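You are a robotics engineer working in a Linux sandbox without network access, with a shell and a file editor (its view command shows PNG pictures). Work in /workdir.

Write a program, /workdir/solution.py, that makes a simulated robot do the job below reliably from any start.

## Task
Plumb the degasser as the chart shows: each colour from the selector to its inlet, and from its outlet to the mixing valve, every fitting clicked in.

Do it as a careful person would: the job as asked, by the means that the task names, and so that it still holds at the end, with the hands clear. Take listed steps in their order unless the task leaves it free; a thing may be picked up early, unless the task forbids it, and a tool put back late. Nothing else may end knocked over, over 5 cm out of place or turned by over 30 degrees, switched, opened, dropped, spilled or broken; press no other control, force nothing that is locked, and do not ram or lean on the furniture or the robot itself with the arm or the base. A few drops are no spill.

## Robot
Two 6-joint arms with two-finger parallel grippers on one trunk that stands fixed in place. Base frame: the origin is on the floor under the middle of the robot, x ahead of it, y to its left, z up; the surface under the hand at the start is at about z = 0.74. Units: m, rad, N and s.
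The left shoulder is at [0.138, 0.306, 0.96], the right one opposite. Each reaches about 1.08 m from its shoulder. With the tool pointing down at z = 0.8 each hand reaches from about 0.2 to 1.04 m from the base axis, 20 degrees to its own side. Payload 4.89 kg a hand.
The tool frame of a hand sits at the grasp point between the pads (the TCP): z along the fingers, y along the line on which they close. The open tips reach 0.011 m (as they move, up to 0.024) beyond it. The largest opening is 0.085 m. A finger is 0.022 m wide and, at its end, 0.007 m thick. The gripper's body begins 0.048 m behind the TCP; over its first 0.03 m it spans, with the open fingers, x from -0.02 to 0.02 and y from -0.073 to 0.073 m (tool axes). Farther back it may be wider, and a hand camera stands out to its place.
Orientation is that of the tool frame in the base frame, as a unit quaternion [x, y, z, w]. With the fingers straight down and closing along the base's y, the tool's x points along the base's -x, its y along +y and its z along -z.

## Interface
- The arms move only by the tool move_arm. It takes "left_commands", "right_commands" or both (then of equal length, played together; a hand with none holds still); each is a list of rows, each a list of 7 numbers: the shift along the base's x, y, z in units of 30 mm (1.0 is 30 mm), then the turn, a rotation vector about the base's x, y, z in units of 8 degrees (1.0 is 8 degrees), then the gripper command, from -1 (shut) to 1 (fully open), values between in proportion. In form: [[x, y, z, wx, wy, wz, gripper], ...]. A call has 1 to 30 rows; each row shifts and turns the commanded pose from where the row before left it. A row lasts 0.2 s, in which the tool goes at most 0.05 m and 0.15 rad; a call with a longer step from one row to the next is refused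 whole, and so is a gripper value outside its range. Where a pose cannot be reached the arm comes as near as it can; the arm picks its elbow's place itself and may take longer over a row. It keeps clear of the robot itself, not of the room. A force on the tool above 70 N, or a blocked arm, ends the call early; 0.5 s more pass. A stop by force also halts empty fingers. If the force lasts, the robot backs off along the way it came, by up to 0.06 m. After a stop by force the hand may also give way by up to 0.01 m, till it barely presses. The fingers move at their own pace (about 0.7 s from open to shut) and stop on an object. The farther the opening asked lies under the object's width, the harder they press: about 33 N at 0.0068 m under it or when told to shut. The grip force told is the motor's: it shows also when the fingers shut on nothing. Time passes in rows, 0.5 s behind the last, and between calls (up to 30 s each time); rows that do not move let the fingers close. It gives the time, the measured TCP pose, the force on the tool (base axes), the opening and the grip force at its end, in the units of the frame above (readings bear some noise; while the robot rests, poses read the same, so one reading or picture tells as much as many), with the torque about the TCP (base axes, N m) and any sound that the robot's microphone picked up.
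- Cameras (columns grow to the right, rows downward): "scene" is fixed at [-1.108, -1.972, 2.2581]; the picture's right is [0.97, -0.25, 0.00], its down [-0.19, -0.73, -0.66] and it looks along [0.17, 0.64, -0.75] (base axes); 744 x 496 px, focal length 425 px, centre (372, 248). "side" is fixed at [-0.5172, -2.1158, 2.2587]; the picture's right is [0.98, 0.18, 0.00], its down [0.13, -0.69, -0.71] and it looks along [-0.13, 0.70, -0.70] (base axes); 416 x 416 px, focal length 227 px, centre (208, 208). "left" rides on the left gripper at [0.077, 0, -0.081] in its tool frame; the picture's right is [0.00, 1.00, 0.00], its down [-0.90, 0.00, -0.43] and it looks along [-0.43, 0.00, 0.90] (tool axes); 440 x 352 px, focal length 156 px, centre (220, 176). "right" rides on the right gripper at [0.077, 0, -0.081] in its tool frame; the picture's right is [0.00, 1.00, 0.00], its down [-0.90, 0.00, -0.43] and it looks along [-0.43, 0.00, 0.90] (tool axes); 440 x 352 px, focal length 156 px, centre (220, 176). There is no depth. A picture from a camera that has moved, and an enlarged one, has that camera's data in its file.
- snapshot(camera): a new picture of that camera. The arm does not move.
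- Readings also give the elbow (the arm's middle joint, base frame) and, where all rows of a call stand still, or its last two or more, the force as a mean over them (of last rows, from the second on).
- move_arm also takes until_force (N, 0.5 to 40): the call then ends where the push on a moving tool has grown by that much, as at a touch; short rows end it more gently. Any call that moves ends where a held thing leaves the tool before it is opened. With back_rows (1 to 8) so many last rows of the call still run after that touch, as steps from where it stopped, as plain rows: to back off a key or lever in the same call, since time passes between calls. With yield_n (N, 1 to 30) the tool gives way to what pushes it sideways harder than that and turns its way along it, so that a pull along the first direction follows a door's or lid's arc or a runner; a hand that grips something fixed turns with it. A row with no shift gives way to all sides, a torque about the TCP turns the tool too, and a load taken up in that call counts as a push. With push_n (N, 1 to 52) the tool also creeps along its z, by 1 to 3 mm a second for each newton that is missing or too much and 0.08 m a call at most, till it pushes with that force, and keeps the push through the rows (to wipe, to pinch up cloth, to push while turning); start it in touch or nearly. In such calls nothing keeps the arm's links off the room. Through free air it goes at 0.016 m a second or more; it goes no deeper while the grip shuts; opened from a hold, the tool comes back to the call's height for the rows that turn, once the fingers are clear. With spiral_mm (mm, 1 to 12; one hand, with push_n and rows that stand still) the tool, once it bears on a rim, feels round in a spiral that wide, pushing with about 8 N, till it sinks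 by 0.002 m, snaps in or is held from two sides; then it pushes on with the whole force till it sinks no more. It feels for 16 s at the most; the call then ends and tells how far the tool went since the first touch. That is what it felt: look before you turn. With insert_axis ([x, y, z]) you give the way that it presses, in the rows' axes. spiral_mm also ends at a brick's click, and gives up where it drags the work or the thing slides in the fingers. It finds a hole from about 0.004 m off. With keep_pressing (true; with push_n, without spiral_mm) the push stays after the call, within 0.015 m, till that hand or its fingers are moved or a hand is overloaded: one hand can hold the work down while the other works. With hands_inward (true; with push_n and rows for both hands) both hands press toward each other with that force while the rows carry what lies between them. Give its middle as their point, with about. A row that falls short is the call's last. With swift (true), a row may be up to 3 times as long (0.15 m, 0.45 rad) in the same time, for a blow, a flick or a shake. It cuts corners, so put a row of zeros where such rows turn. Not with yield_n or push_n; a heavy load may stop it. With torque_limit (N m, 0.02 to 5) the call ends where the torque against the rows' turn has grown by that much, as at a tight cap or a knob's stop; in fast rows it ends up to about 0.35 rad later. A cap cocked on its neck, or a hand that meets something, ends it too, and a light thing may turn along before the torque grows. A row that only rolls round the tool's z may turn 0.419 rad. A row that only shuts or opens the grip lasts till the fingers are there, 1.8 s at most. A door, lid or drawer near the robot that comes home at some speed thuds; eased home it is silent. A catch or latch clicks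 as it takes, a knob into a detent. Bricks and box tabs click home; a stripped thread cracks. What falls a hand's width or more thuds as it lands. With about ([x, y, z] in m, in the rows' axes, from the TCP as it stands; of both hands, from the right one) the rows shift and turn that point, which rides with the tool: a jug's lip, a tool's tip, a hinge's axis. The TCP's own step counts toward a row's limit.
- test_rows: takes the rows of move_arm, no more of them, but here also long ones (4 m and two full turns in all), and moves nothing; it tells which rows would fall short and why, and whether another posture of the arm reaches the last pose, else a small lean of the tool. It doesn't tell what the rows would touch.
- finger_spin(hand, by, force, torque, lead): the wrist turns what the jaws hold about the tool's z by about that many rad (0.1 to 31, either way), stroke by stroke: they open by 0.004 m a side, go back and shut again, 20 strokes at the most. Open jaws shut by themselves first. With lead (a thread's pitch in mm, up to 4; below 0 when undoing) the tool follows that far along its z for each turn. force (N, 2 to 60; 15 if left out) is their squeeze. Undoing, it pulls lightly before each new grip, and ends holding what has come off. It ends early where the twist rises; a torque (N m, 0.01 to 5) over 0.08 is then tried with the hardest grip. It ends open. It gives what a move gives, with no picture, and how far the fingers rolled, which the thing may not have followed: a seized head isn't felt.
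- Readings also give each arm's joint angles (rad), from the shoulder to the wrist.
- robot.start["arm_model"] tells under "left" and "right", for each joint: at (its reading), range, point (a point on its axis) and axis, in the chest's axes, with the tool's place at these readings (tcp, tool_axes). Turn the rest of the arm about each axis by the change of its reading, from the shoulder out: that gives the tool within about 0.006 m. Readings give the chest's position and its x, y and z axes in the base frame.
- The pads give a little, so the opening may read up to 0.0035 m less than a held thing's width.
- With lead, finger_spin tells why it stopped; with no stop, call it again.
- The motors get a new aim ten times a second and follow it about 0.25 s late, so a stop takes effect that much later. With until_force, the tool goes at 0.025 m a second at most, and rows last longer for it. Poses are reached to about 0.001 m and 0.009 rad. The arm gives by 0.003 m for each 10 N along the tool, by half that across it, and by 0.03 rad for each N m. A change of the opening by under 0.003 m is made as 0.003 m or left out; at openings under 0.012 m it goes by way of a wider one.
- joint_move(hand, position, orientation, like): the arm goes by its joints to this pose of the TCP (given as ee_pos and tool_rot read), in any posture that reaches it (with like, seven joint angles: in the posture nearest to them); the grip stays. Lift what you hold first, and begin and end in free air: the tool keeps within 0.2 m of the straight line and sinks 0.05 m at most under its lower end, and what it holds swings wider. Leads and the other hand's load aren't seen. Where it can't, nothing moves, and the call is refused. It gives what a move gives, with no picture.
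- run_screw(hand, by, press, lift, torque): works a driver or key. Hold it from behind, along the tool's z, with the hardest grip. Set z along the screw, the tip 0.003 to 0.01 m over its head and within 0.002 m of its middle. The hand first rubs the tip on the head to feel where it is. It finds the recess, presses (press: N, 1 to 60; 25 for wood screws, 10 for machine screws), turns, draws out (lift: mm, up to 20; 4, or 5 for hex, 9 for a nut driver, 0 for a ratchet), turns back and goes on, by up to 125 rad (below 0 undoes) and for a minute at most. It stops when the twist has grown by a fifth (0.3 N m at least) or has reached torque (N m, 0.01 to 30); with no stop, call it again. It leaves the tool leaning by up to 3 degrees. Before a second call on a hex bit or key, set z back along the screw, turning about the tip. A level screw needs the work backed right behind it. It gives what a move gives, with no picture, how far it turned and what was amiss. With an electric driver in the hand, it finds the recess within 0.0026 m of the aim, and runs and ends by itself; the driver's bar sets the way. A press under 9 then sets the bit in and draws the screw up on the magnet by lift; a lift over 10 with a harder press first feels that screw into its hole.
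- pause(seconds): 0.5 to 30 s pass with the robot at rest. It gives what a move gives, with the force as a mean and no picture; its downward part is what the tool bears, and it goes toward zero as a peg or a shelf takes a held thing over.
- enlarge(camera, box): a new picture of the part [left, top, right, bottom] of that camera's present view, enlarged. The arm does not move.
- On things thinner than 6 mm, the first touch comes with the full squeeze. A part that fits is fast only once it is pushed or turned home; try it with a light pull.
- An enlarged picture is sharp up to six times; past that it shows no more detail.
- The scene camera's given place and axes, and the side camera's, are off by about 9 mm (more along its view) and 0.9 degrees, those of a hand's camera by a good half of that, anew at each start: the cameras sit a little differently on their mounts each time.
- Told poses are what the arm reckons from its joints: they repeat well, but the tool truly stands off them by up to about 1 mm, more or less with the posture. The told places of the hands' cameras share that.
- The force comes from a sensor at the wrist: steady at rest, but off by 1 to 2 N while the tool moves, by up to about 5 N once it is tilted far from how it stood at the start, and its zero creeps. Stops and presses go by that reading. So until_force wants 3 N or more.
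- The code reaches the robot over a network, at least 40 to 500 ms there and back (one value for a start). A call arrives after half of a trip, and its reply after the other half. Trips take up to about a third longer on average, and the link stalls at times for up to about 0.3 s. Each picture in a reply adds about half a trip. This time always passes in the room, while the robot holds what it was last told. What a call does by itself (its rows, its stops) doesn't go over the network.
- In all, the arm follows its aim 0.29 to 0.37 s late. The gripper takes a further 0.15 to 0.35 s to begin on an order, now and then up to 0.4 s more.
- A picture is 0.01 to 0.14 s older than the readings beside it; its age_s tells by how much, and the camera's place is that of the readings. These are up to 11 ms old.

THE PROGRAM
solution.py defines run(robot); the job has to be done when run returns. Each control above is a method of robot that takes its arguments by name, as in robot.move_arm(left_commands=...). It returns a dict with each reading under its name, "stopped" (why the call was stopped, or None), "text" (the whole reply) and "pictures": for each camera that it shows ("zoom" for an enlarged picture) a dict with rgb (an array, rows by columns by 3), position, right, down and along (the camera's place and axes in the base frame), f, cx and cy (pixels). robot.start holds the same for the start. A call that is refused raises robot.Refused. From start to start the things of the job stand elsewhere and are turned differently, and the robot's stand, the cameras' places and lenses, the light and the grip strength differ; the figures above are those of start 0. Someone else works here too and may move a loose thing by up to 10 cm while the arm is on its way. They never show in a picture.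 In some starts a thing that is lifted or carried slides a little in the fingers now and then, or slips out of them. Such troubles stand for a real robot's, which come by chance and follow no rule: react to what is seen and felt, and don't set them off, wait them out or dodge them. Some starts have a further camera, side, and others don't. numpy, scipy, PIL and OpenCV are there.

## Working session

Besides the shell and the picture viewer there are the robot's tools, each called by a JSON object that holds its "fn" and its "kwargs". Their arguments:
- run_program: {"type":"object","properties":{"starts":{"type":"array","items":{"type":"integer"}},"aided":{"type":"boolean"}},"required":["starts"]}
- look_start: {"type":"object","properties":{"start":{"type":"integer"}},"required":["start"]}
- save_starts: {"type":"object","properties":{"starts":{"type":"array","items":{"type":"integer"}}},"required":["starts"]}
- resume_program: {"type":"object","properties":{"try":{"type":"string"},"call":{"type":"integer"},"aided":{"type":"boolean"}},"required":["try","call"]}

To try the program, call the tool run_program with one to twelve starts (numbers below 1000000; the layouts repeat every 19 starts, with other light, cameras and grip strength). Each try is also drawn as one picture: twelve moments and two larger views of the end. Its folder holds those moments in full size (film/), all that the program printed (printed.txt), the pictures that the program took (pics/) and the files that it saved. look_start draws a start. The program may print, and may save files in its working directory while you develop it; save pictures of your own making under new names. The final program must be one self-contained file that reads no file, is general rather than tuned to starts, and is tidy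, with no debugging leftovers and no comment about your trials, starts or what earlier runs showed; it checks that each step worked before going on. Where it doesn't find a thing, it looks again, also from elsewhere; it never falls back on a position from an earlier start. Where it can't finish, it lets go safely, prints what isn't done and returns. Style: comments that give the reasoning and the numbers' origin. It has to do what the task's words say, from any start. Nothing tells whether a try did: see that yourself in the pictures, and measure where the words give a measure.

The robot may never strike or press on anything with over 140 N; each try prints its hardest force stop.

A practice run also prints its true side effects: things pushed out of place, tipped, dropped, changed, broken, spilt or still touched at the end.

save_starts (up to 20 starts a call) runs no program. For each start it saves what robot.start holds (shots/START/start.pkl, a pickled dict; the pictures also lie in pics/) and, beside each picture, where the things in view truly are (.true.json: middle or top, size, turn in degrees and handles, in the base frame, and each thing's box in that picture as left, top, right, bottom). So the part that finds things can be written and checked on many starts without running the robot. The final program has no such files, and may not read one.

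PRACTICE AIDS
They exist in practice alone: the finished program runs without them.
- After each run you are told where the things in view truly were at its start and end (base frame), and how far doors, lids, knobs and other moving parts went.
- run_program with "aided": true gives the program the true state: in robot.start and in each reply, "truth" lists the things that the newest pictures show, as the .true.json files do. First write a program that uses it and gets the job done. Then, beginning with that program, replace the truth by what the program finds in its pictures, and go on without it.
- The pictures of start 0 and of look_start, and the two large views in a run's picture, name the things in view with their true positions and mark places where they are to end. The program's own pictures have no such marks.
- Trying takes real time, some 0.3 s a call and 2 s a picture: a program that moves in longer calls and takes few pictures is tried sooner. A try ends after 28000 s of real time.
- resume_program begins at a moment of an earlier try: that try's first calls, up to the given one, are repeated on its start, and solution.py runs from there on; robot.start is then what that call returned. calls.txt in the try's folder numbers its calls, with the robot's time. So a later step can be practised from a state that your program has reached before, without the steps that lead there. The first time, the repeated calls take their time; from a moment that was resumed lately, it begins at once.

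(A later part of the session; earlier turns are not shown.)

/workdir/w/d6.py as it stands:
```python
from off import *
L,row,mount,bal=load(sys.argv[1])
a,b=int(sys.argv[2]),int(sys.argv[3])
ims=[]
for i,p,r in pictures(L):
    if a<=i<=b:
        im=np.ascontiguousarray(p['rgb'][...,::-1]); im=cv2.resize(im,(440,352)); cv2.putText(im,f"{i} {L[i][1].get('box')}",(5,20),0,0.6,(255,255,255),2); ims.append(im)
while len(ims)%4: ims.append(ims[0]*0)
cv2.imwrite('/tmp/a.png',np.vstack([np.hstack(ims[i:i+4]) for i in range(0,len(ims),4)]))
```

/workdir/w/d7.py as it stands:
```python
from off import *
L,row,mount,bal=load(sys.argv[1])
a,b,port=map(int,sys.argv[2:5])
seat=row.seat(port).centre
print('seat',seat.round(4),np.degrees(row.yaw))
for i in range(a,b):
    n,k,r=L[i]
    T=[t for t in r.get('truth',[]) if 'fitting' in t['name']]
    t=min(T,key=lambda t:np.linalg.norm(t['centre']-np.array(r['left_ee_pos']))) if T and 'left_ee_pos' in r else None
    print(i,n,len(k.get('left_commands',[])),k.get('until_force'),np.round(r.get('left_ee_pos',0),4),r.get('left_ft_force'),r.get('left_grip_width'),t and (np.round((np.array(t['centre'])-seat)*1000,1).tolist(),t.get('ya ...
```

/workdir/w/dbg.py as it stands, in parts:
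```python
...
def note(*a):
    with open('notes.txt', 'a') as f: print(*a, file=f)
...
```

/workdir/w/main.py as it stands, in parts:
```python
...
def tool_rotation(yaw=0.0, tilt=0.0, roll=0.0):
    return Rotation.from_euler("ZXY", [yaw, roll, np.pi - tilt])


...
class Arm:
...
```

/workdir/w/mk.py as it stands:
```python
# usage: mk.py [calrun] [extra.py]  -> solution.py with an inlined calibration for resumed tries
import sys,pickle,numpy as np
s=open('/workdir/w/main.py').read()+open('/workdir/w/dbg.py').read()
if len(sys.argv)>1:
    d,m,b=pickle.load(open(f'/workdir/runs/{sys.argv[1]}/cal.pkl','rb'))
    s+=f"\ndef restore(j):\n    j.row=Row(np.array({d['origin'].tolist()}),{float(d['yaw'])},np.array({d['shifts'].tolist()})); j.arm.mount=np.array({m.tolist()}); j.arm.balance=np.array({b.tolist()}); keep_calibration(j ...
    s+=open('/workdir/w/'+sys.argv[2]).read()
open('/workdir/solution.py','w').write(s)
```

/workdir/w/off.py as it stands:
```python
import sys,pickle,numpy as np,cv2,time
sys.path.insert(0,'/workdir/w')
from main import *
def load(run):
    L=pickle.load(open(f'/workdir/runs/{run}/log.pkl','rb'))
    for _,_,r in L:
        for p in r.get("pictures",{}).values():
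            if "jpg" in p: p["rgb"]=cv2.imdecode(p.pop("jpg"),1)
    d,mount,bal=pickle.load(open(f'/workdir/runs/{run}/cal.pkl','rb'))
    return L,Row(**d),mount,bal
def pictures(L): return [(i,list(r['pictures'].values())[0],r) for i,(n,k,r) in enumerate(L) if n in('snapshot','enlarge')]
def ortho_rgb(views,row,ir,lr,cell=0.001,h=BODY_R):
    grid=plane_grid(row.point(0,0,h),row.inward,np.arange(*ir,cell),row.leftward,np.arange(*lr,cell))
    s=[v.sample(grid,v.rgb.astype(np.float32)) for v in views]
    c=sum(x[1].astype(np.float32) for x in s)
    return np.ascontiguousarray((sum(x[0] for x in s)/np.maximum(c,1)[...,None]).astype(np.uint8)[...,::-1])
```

View /tmp/b.png

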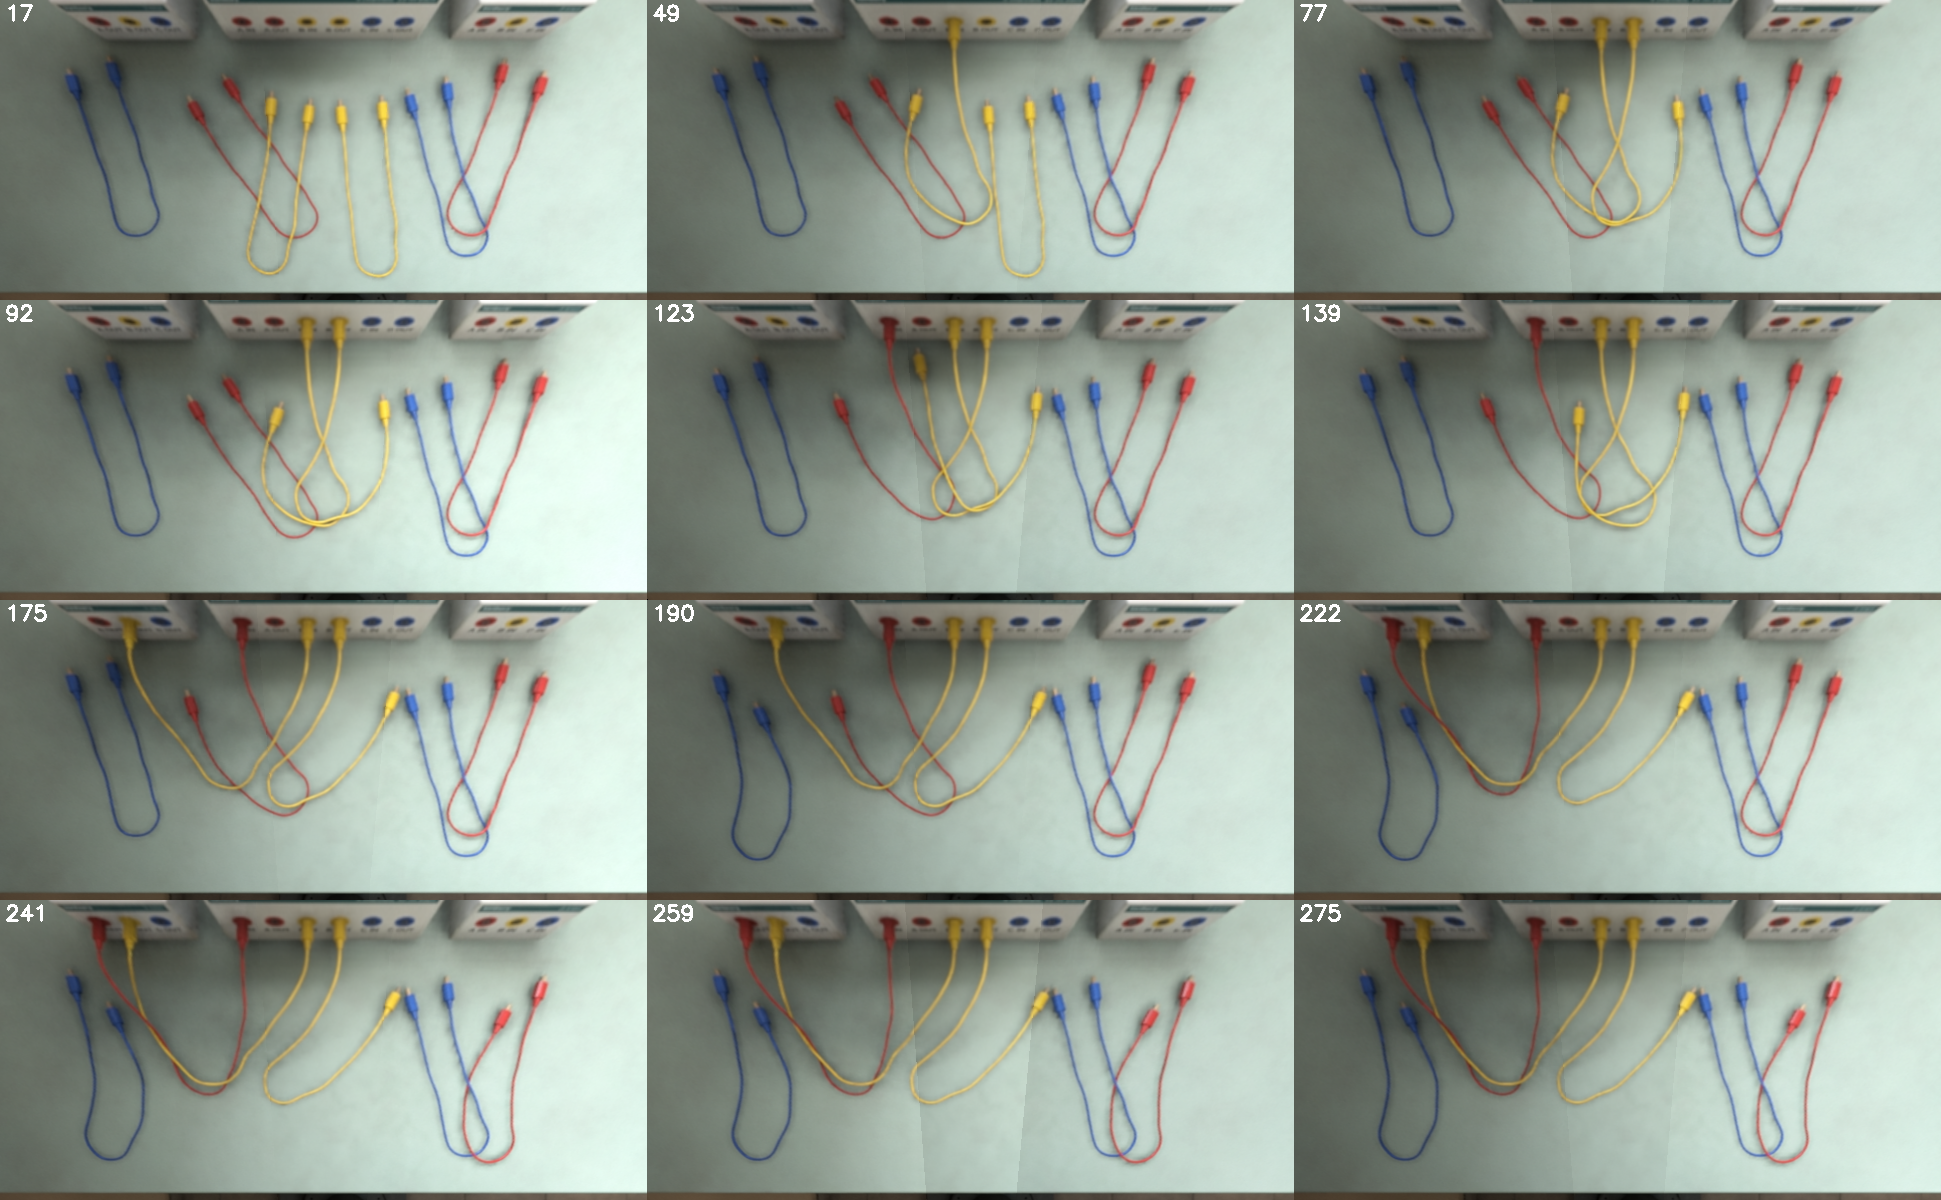

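View /tmp/a.png

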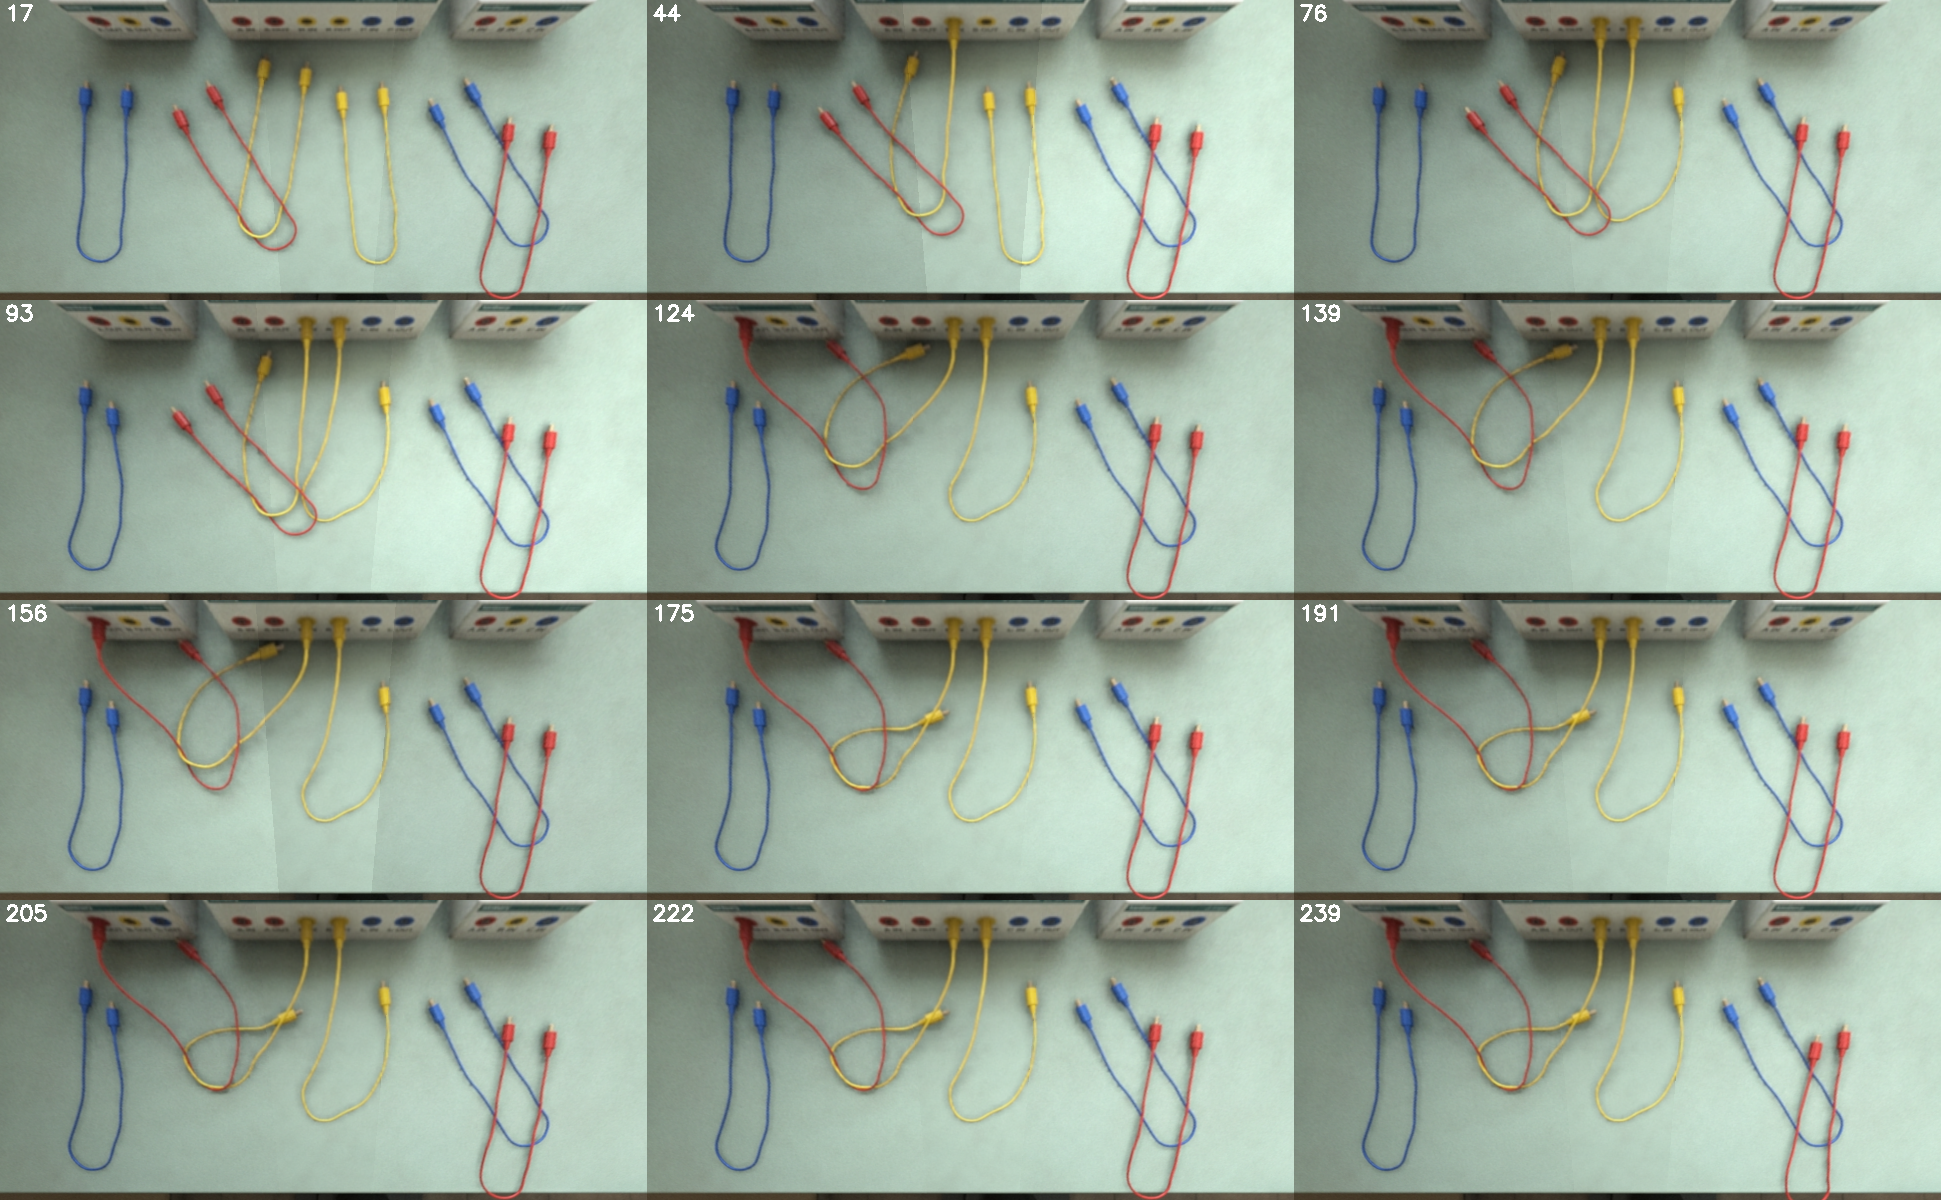

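```bash
cd /workdir/w && grep -A8 -E "call (371|505) " ../runs/014_start1/notes.txt | cut -c1-140; python3 d6.py 014_start1 371 382; cp /tmp/a.png /tmp/b.png;  python3 d6.py 014_start1 505 520; python3 -c "
import cv2,numpy as np
a,b=cv2.imread('/tmp/a.png'),cv2.imread('/tmp/b.png'); cv2.imwrite('/tmp/a.png',np.vstack([b,a]))"; python3 d7.py 014_start1 505 516 2 | cut -c1-170;  python3 d7.py 014_start1 376 386 11 | cut -c1-190
```

```text
== port 11 call 371 seated [0, 1, 3, 5, 6, 8, 10] 
above [-104.5, -154.1, 6.9] -3.0 0.92   firm
lying [-104.5, -154.0, 7.0] -3.0 -0.1 0.92 ([-104.6, -265.1, 6.5], 14.0, 90)
  settled [0.4, 0.3, 0.1]
grip 14.1 40.8 [1.34 0.21 1.6 ] [-0.5, 0.4, 0.3]
hand 0.9 0.0 ([5.3, -111.4, -0.5], 17, 90)
SETBACK stopped in row 16 (left hand): the held thing left the tool; the commanded pose is now the
== port 11 call 390 seated [0, 1, 3, 5, 6, 8, 10] 
above [-81.1, -174.3, 6.9] -27.0 0.93   firm
--
== port 2 call 505 seated [0, 1, 3, 4, 5, 6, 8, 9, 10, 11] 
above [-162.4, 269.3, 6.8] 10.6 0.91   firm
lying [-162.4, 269.4, 7.2] 10.6 -0.2 0.9 ([-164.1, 268.8, 6.5], 11.0, 90)
  settled [26.3, 4.6, -102.3]
grip 0.0 33.5 [1.14 0.57 1.18] [-29.4, -5.2, 114.3]
SETBACK the fingers shut on nothing
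== port 7 call 522 seated [0, 1, 3, 4, 5, 6, 8, 9, 10, 11] 
above [-104.6, 160.1, 6.8] 3.2 0.91   firm
lying [-104.6, 160.0, 7.2] 3.3 -1.0 0.88 ([-106.0, 159.9, 6.5], 4.0, 90)
seat [0.5132 0.26   0.7885] -0.0642924964497632
505 move_arm 10 None [0.4388 0.3391 0.8989] [-0.6, -0.6, 0.6] 0.0204 ([-2.2, 72.0, -0.5], 90.0, 90) 
506 enlarge 0 None 0 None None None 
507 move_arm 6 None [0.322  0.332  0.8829] [1.0, 0.2, 1.3] 0.0204 ([-153.2, 79.0, -41.5], 101.0, 90) 
508 enlarge 0 None 0 None None None 
509 move_arm 23 5 [0.3223 0.332  0.8828] [1.1, 0.1, 1.3] 0.0204 ([-153.2, 79.0, -41.5], 101.0, 90) 
510 move_arm 2 None [0.3232 0.3327 0.8817] [1.2, 0.5, 1.3] 0.0204 ([-153.2, 79.0, -41.5], 101.0, 90) 
511 move_arm 2 None [0.3232 0.3327 0.8816] [1.4, 0.6, 1.2] 0.0204 ([-153.2, 79.0, -41.5], 101.0, 90) 
512 move_arm 2 None [0.3232 0.3327 0.8817] [1.4, 0.6, 1.2] 0.0204 ([-153.2, 79.0, -41.5], 101.0, 90) 
513 move_arm 2 None [0.3232 0.3327 0.8816] [1.1, 0.4, 1.0] 0.0204 ([-153.2, 79.0, -41.5], 101.0, 90) 
514 move_arm 6 4 [0.3232 0.3327 0.8817] [1.3, 0.5, 1.2] 0.0204 ([-153.2, 79.0, -41.5], 101.0, 90) 
515 move_arm 3 None [0.3232 0.3327 0.8816] [1.2, 0.6, 1.2] 0.0 ([-153.2, 79.0, -41.5], 101.0, 90) 
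seat [ 0.5125 -0.192   0.7885] -0.0642924964497632
376 move_arm 2 None [ 0.4073 -0.0833  0.7791] [1.6, 0.8, 1.5] 0.0215 ([-93.5, -3.0, -41.5], 104.0, 90) 
377 move_arm 2 None [ 0.4064 -0.0837  0.7803] [1.9, 0.7, 1.1] 0.0215 ([-93.5, -3.0, -41.5], 104.0, 90) 
378 move_arm 2 None [ 0.4067 -0.0824  0.779 ] [1.6, 0.5, 1.2] 0.0215 ([-93.5, -3.0, -41.5], 104.0, 90) 
379 move_arm 2 None [ 0.4063 -0.0836  0.7792] [2.0, 0.9, 0.6] 0.0215 ([-93.5, -3.0, -41.5], 104.0, 90) 
380 move_arm 6 4 [ 0.4095 -0.083   0.7676] [1.2, 0.2, 1.3] 0.0215 ([-93.5, -3.0, -41.5], 104.0, 90) 
381 move_arm 3 None [ 0.4094 -0.083   0.7676] [1.3, 0.2, 1.6] 0.0141 ([-93.5, -3.0, -41.5], 104.0, 90) 
382 enlarge 0 None 0 None None None 
383 move_arm 30 5 [ 0.4117 -0.0928  0.8318] [1.3, 0.4, 0.7] 0.0 ([-1.5, 36.0, -0.5], 90.0, 90) stopped in row 16 (left hand): the held thing left the tool; the comma
384 move_arm 3 None [ 0.4117 -0.0929  0.8318] [1.5, 0.5, 0.7] 0.0207 ([-1.5, 36.0, -0.5], 90.0, 90) 
385 move_arm 3 None [ 0.4045 -0.0924  0.8596] [2.1, 0.5, 0.6] 0.0207 ([-1.5, 36.0, -0.5], 90.0, 90) 
```

View /tmp/a.png

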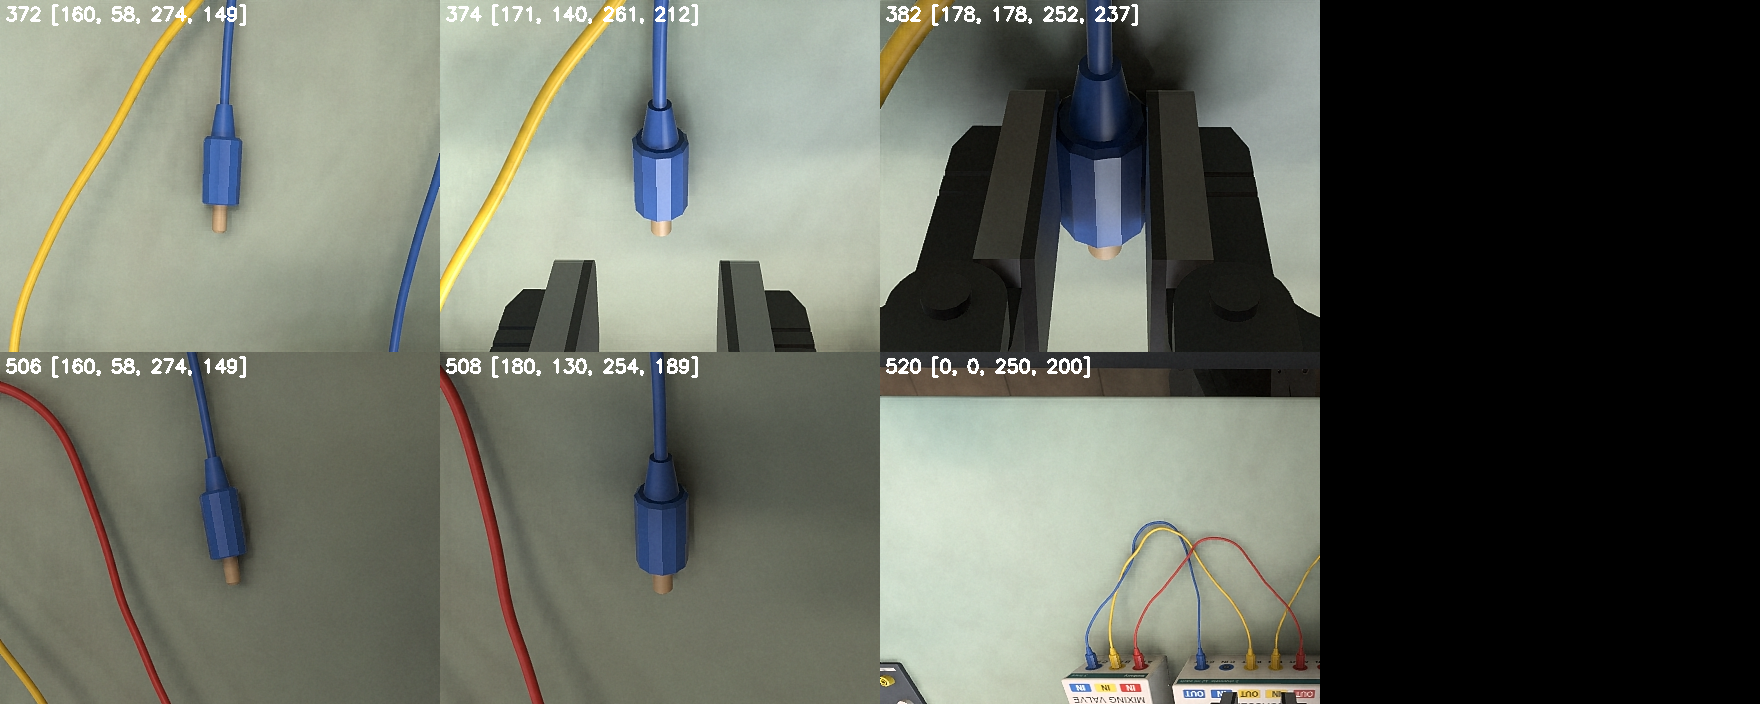

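```bash
cd /workdir/w && python3 - <<'E'
import pickle,numpy as np,glob,re,collections
L=pickle.load(open('/workdir/runs/014_start1/log.pkl','rb'))
for i in (507,509): print([l for l in L[i][2]['text'].split('\n') if not l.startswith(('right','chest'))]); print([k for k in L[i][2]])
m=L[0][2]['arm_model']['left']; print(m)
E
```

```text
['clock: 943.7', 'left_ee_pos: [0.322, 0.332, 0.8829]', 'left_tool_rot: [-0.091, 0.987, 0.014, 0.132]', 'left_ft_force: [1.0, 0.2, 1.3]', 'left_ft_torque: [-0.02, 0.15, 0.0]', 'left_grip_width: 0.0204', 'left_grip_force: 0.0', 'left_joint angles: [-0.18, -0.609, 0.0, 2.772, 2.428, 1.574, 0.003]', 'left_elbow: [-0.1782, 0.37, 1.3079]', "left hand out of reach, approached as far as the arm can: row 4 (row 4: the arm would meet the robot's body; short by 0.024 m and 0.0 rad)", "left joints allow a turn about the tool's z of: [2.967, -2.967]"]
['stopped', 'text', 'clock', 'left_ee_pos', 'left_tool_rot', 'left_ft_force', 'left_ft_torque', 'left_grip_width', 'left_grip_force', 'left_joint angles', 'left_elbow', 'left hand out of reach, approached as far as the arm can', 'right_ee_pos', 'right_tool_rot', 'right_ft_force', 'right_ft_torque', 'right_grip_width', 'right_grip_force', 'right_joint angles', 'right_elbow', "left joints allow a turn about the tool's z of", 'chest position', 'chest axes', 'truth', 'pictures']
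['clock: 945.8', 'left_ee_pos: [0.3223, 0.332, 0.8828]', 'left_tool_rot: [-0.09, 0.987, 0.014, 0.132]', 'left_ft_force: [1.1, 0.1, 1.3]', 'left_ft_torque: [0.0, 0.15, 0.0]', 'left_grip_width: 0.0204', 'left_grip_force: 0.1', 'left_joint angles: [-0.18, -0.609, 0.0, 2.772, 2.428, 1.574, 0.003]', 'left_elbow: [-0.1779, 0.37, 1.309]', "left hand out of reach, approached as far as the arm can: row 1 (row 1: the arm would meet the robot's body; short by 0.004 m and 0.0 rad)", "left joints allow a turn about the tool's z of: [2.967, -2.967]"]
['stopped', 'text', 'clock', 'left_ee_pos', 'left_tool_rot', 'left_ft_force', 'left_ft_torque', 'left_grip_width', 'left_grip_force', 'left_joint angles', 'left_elbow', 'left hand out of reach, approached as far as the arm can', 'right_ee_pos', 'right_tool_rot', 'right_ft_force', 'right_ft_torque', 'right_grip_width', 'right_grip_force', 'right_joint angles', 'right_elbow', "left joints allow a turn about the tool's z of", 'chest position', 'chest axes', 'truth', 'pictures']
{'at': [-0.30316, -0.23806, 0.0, 2.07851, 1.84062, 1.5708, -0.30369], 'range': [[-2.96706, 2.96706], [-1.65806, 1.95477], [0.0, 0.0], [0.03491, 2.86234], [-1.15192, 4.76475], [-2.96706, 2.96706], [-3.05433, 3.05433]], 'point': [[0.06, 0.42, 0.0], [0.1012, 0.2883, 0.0], [0.1012, 0.2883, 0.0], [-0.0336, 0.3834, 0.413], [0.327, 0.4962, 0.3086], [0.365, 0.375, 0.3086], [0.4604, 0.4049, 0.2086]], 'axis': [[0.0, 0.0, -1.0], [-0.2985, 0.9544, 0.0], [0.0, 0.0, 0.0], [-0.2985, 0.9544, 0.0], [0.2985, -0.9544, 0.0], [0.9544, 0.2985, 0.0001], [-0.0001, -0.0001, 1.0]], 'slides': [False, False, False, False, False, False, False], 'tcp': [0.4604, 0.4049, 0.0666], 'tool_axes': [[-1.0, 0.0006, -0.0001], [0.0006, 1.0, 0.0001], [0.0001, 0.0001, -1.0]]}
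```

```bash
cd /workdir/w && cat > e3.py <<'E'
def run(robot):
    import re
    arm=Arm(robot,'left'); first=True
    for tilt in (0,8,15,30):
      for yaw in (-70,0,70):
        out=[]
        for y in (-0.35,-0.2,-0.05,0.1,0.2,0.3,0.4,0.5):
            R=tool_rotation(np.radians(yaw),np.radians(tilt))
            poses=[(np.array([x,y,0.768]),R) for x in np.arange(0.48,0.185,-0.01)]
            rows=[];p,r=arm.position,arm.rotation
            for q,s in poses:
                rows.append([*map(float,(q-p)/0.03),*map(float,np.degrees((s*r.inv()).as_rotvec())/8),0.0]); p,r=q,s
            a=robot.test_rows(left_commands=rows)
            if first or (y==0.3 and tilt==15 and yaw==0): note({k:v for k,v in a.items() if k not in('pictures','truth')}); first=False
            m=re.search(r'rows? (\d+)',a['text'])
            out.append((y,round(0.49-0.01*int(m[1]),2) if m else None))
        note(tilt,yaw,out)
E
python3 mk.py 012_start5 e3.py; python3 - <<'E'
import pickle
for s in range(0,38,3):
    d=pickle.load(open(f'/workdir/shots/{s}/start.pkl','rb')); print(s,d['chest position'],d['arm_model']['left']['point'][0],end='; ')
E
```

```text
0 [-0.0, 0.0001, 0.9601] [0.06, 0.42, 0.0]; 3 [-0.0001, 0.0001, 0.9599] [0.06, 0.42, 0.0]; 6 [0.0, -0.0, 0.96] [0.06, 0.42, 0.0]; 9 [-0.0, 0.0001, 0.9601] [0.06, 0.42, 0.0]; 12 [0.0001, 0.0001, 0.9599] [0.06, 0.42, 0.0]; 15 [0.0001, 0.0, 0.9601] [0.06, 0.42, 0.0]; 18 [-0.0002, -0.0002, 0.96] [0.06, 0.42, 0.0]; 21 [0.0001, 0.0001, 0.9599] [0.06, 0.42, 0.0]; 24 [-0.0002, -0.0, 0.9601] [0.06, 0.42, 0.0]; 27 [-0.0001, 0.0, 0.9599] [0.06, 0.42, 0.0]; 30 [-0.0, -0.0, 0.9602] [0.06, 0.42, 0.0]; 33 [-0.0002, 0.0001, 0.9599] [0.06, 0.42, 0.0]; 36 [0.0, -0.0001, 0.96] [0.06, 0.42, 0.0]; 
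```

{"fn": "resume_program", "kwargs": {"try": "012_start5", "call": 19}}

```text
start 5: the program ran to its end; ended at 69 s after 96 calls; force stops 0; side effects: none; picture: runs/015_start5/film.png
truly, at the start (base frame, m): red tube middle [0.365, 0.239, 0.743]; red fitting middle [0.49, 0.247, 0.747], turned 81.0 degrees; red fitting middle [0.482, 0.194, 0.747], turned 81.0 degrees; yellow tube middle [0.361, 0.128, 0.743]; yellow fitting middle [0.482, 0.159, 0.747], turned 92.0 degrees; yellow fitting middle [0.484, 0.105, 0.747], turned 92.0 degrees; blue tube middle [0.414, 0.41, 0.743]; blue fitting middle [0.537, 0.385, 0.747], turned 66.0 degrees; blue fitting middle [0.515, 0.335, 0.747], turned 66.0 degrees; red tube middle [0.37, -0.156, 0.743]; red fitting middle [0.495, -0.169, 0.747], turned 71.0 degrees; red fitting middle [0.478, -0.221, 0.747], turned 71.0 degrees; yellow tube middle [0.353, 0.031, 0.743]; yellow fitting middle [0.479, 0.059, 0.747], turned 96.0 degrees; yellow fitting middle [0.471, 0.004, 0.747], turned 90.0 degrees; blue tube middle [0.367, -0.05, 0.743]
truly, at the end (base frame, m): red tube middle [0.365, 0.239, 0.743]; red fitting middle [0.49, 0.247, 0.747], turned 81.0 degrees; red fitting middle [0.482, 0.194, 0.747], turned 81.0 degrees; yellow tube middle [0.361, 0.128, 0.743]; yellow fitting middle [0.482, 0.159, 0.747], turned 92.0 degrees; yellow fitting middle [0.484, 0.105, 0.747], turned 92.0 degrees; blue tube middle [0.414, 0.41, 0.743]; blue fitting middle [0.537, 0.385, 0.747], turned 66.0 degrees; blue fitting middle [0.515, 0.335, 0.747], turned 66.0 degrees; red tube middle [0.37, -0.156, 0.743]; red fitting middle [0.495, -0.169, 0.747], turned 71.0 degrees; red fitting middle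 [0.478, -0.221, 0.747], turned 71.0 degrees; yellow tube middle [0.353, 0.031, 0.743]; yellow fitting middle [0.479, 0.059, 0.747], turned 96.0 degrees; yellow fitting middle [0.471, 0.004, 0.747], turned 90.0 degrees; blue tube middle [0.367, -0.05, 0.743]
```

```bash
cd /workdir && cut -c1-900 runs/015_start5/notes.txt; python3 - <<'E'
import pickle,glob
for f in sorted(glob.glob('/workdir/runs/014_*/cal.pkl')+glob.glob('/workdir/runs/009_*/cal.pkl')): print(f[14:25],pickle.load(open(f,'rb'))[0]['origin'].round(3),end=' ')
for f in sorted(glob.glob('/workdir/runs/014_*/log.pkl')):
    L=pickle.load(open(f,'rb')); print(f,[(i,r[k][:60]) for i,(n,_,r) in enumerate(L) for k in r if 'reach' in k][:4])
E
```

```text
{'stopped': None, 'text': 'left hand would fall short: row 19, 20, 21, 22, 23, 24, 25, 26, 27, 28, 29, 30 (row 19: the arm would meet the other arm; short by 0.01 m and 0.0 rad; no clear posture reaches the last pose from here)', 'left hand would fall short': 'row 19, 20, 21, 22, 23, 24, 25, 26, 27, 28, 29, 30 (row 19: the arm would meet the other arm; short by 0.01 m and 0.0 rad; no clear posture reaches the last pose from here)'}
0 -70 [(-0.35, 0.3), (-0.2, 0.2), (-0.05, 0.2), (0.1, 0.2), (0.2, 0.21), (0.3, 0.3), (0.4, 0.32), (0.5, 0.31)]
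0 0 [(-0.35, 0.3), (-0.2, 0.19), (-0.05, None), (0.1, None), (0.2, 0.22), (0.3, 0.3), (0.4, 0.32), (0.5, 0.31)]
0 70 [(-0.35, 0.3), (-0.2, 0.2), (-0.05, 0.2), (0.1, 0.2), (0.2, 0.22), (0.3, 0.3), (0.4, 0.33), (0.5, 0.31)]
8 -70 [(-0.35, 0.29), (-0.2, 0.2), (-0.05, 0.2), (0.1, 0.2), (0.2, 0.26), (0.3, 0.32), (0.4, 0.34), (0.5, 0.31)]
8 0 [(-0.35, 0.34), (-0.2, 0.23), (-0.05, None), (0.1, None), (0.2, 0.26), (0.3, 0.34), (0.4, 0.36), (0.5, 0.35)]
8 70 [(-0.35, 0.33), (-0.2, 0.25), (-0.05, 0.2), (0.1, 0.2), (0.2, 0.2), (0.3, 0.29), (0.4, 0.34), (0.5, 0.34)]
15 -70 [(-0.35, 0.29), (-0.2, 0.21), (-0.05, 0.21), (0.1, 0.21), (0.2, 0.3), (0.3, 0.34), (0.4, 0.34), (0.5, 0.31)]
{'stopped': None, 'text': "left hand would fall short: row 12, 13, 14, 15, 16, 17, 18, 19, 20, 21, 22, 23, 24, 25, 26, 27, 28, 29, 30 (row 12: the arm would meet the robot's body; short by 0.007 m and 0.0 rad; no clear posture reaches the last pose from here; it does with the tool turned by [0.175, 0.192, 0.052] rad about the base axes)", 'left hand would fall short': "row 12, 13, 14, 15, 16, 17, 18, 19, 20, 21, 22, 23, 24, 25, 26, 27, 28, 29, 30 (row 12: the arm would meet the robot's body; short by 0.007 m and 0.0 rad; no clear posture reaches the last pose from here; it does with the tool turned by [0.175, 0.192, 0.052] rad about the base axes)"}
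15 0 [(-0.35, 0.36), (-0.2, 0.26), (-0.05, None), (0.1, None), (0.2, 0.29), (0.3, 0.37), (0.4, 0.4), (0.5, 0.38)]
15 70 [(-0.35, 0.34), (-0.2, 0.28), (-0.05, 0.21), (0.1, 0.21), (0.2, 0.21), (0.3, 0.29), (0.4, 0.34), (0.5, 0.36)]
30 -70 [(-0.35, 0.28), (-0.2, 0.21), (-0.05, 0.21), (0.1, 0.28), (0.2, 0.36), (0.3, 0.37), (0.4, 0.35), (0.5, 0.27)]
30 0 [(-0.35, 0.42), (-0.2, 0.32), (-0.05, 0.27), (0.1, 0.28), (0.2, 0.33), (0.3, 0.41), (0.4, 0.44), (0.5, 0.44)]
30 70 [(-0.35, 0.48), (-0.2, 0.32), (-0.05, 0.22), (0.1, 0.22), (0.2, 0.22), (0.3, 0.25), (0.4, 0.35), (0.5, 0.37)]
009_start0/ [0.573 0.17  0.789] 009_start10 [0.674 0.07  0.789] 009_start11 [0.572 0.121 0.788] 009_start12 [0.723 0.069 0.789] 009_start14 [0.572 0.12  0.789] 009_start15 [0.673 0.07  0.788] 009_start17 [0.623 0.07  0.788] 009_start2/ [0.673 0.069 0.79 ] 009_start3/ [0.623 0.071 0.788] 009_start5/ [0.573 0.07  0.788] 009_start8/ [0.722 0.069 0.788] 009_start9/ [0.672 0.121 0.788] 014_start0/ [0.573 0.17  0.789] 014_start1/ [0.524 0.07  0.789] 014_start10 [0.674 0.07  0.789] 014_start11 [0.572 0.121 0.788] 014_start12 [0.723 0.069 0.789] 014_start17 [0.624 0.07  0.789] 014_start2/ [0.672 0.07  0.788] 014_start9/ [0.672 0.121 0.789] /workdir/runs/014_start0/log.pkl []
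/workdir/runs/014_start1/log.pkl [(507, "row 4 (row 4: the arm would meet the robot's body; short by "), (509, "row 1 (row 1: the arm would meet the robot's body; short by "), (510, "row 1 (row 1: the arm would meet the robot's body; short by "), (511, "row 1 (row 1: the arm would meet the robot's body; short by ")]
/workdir/runs/014_start10/log.pkl []
/workdir/runs/014_start11/log.pkl []
/workdir/runs/014_start12/log.pkl []
/workdir/runs/014_start17/log.pkl []
/workdir/runs/014_start2/log.pkl []
/workdir/runs/014_start9/log.pkl []
```

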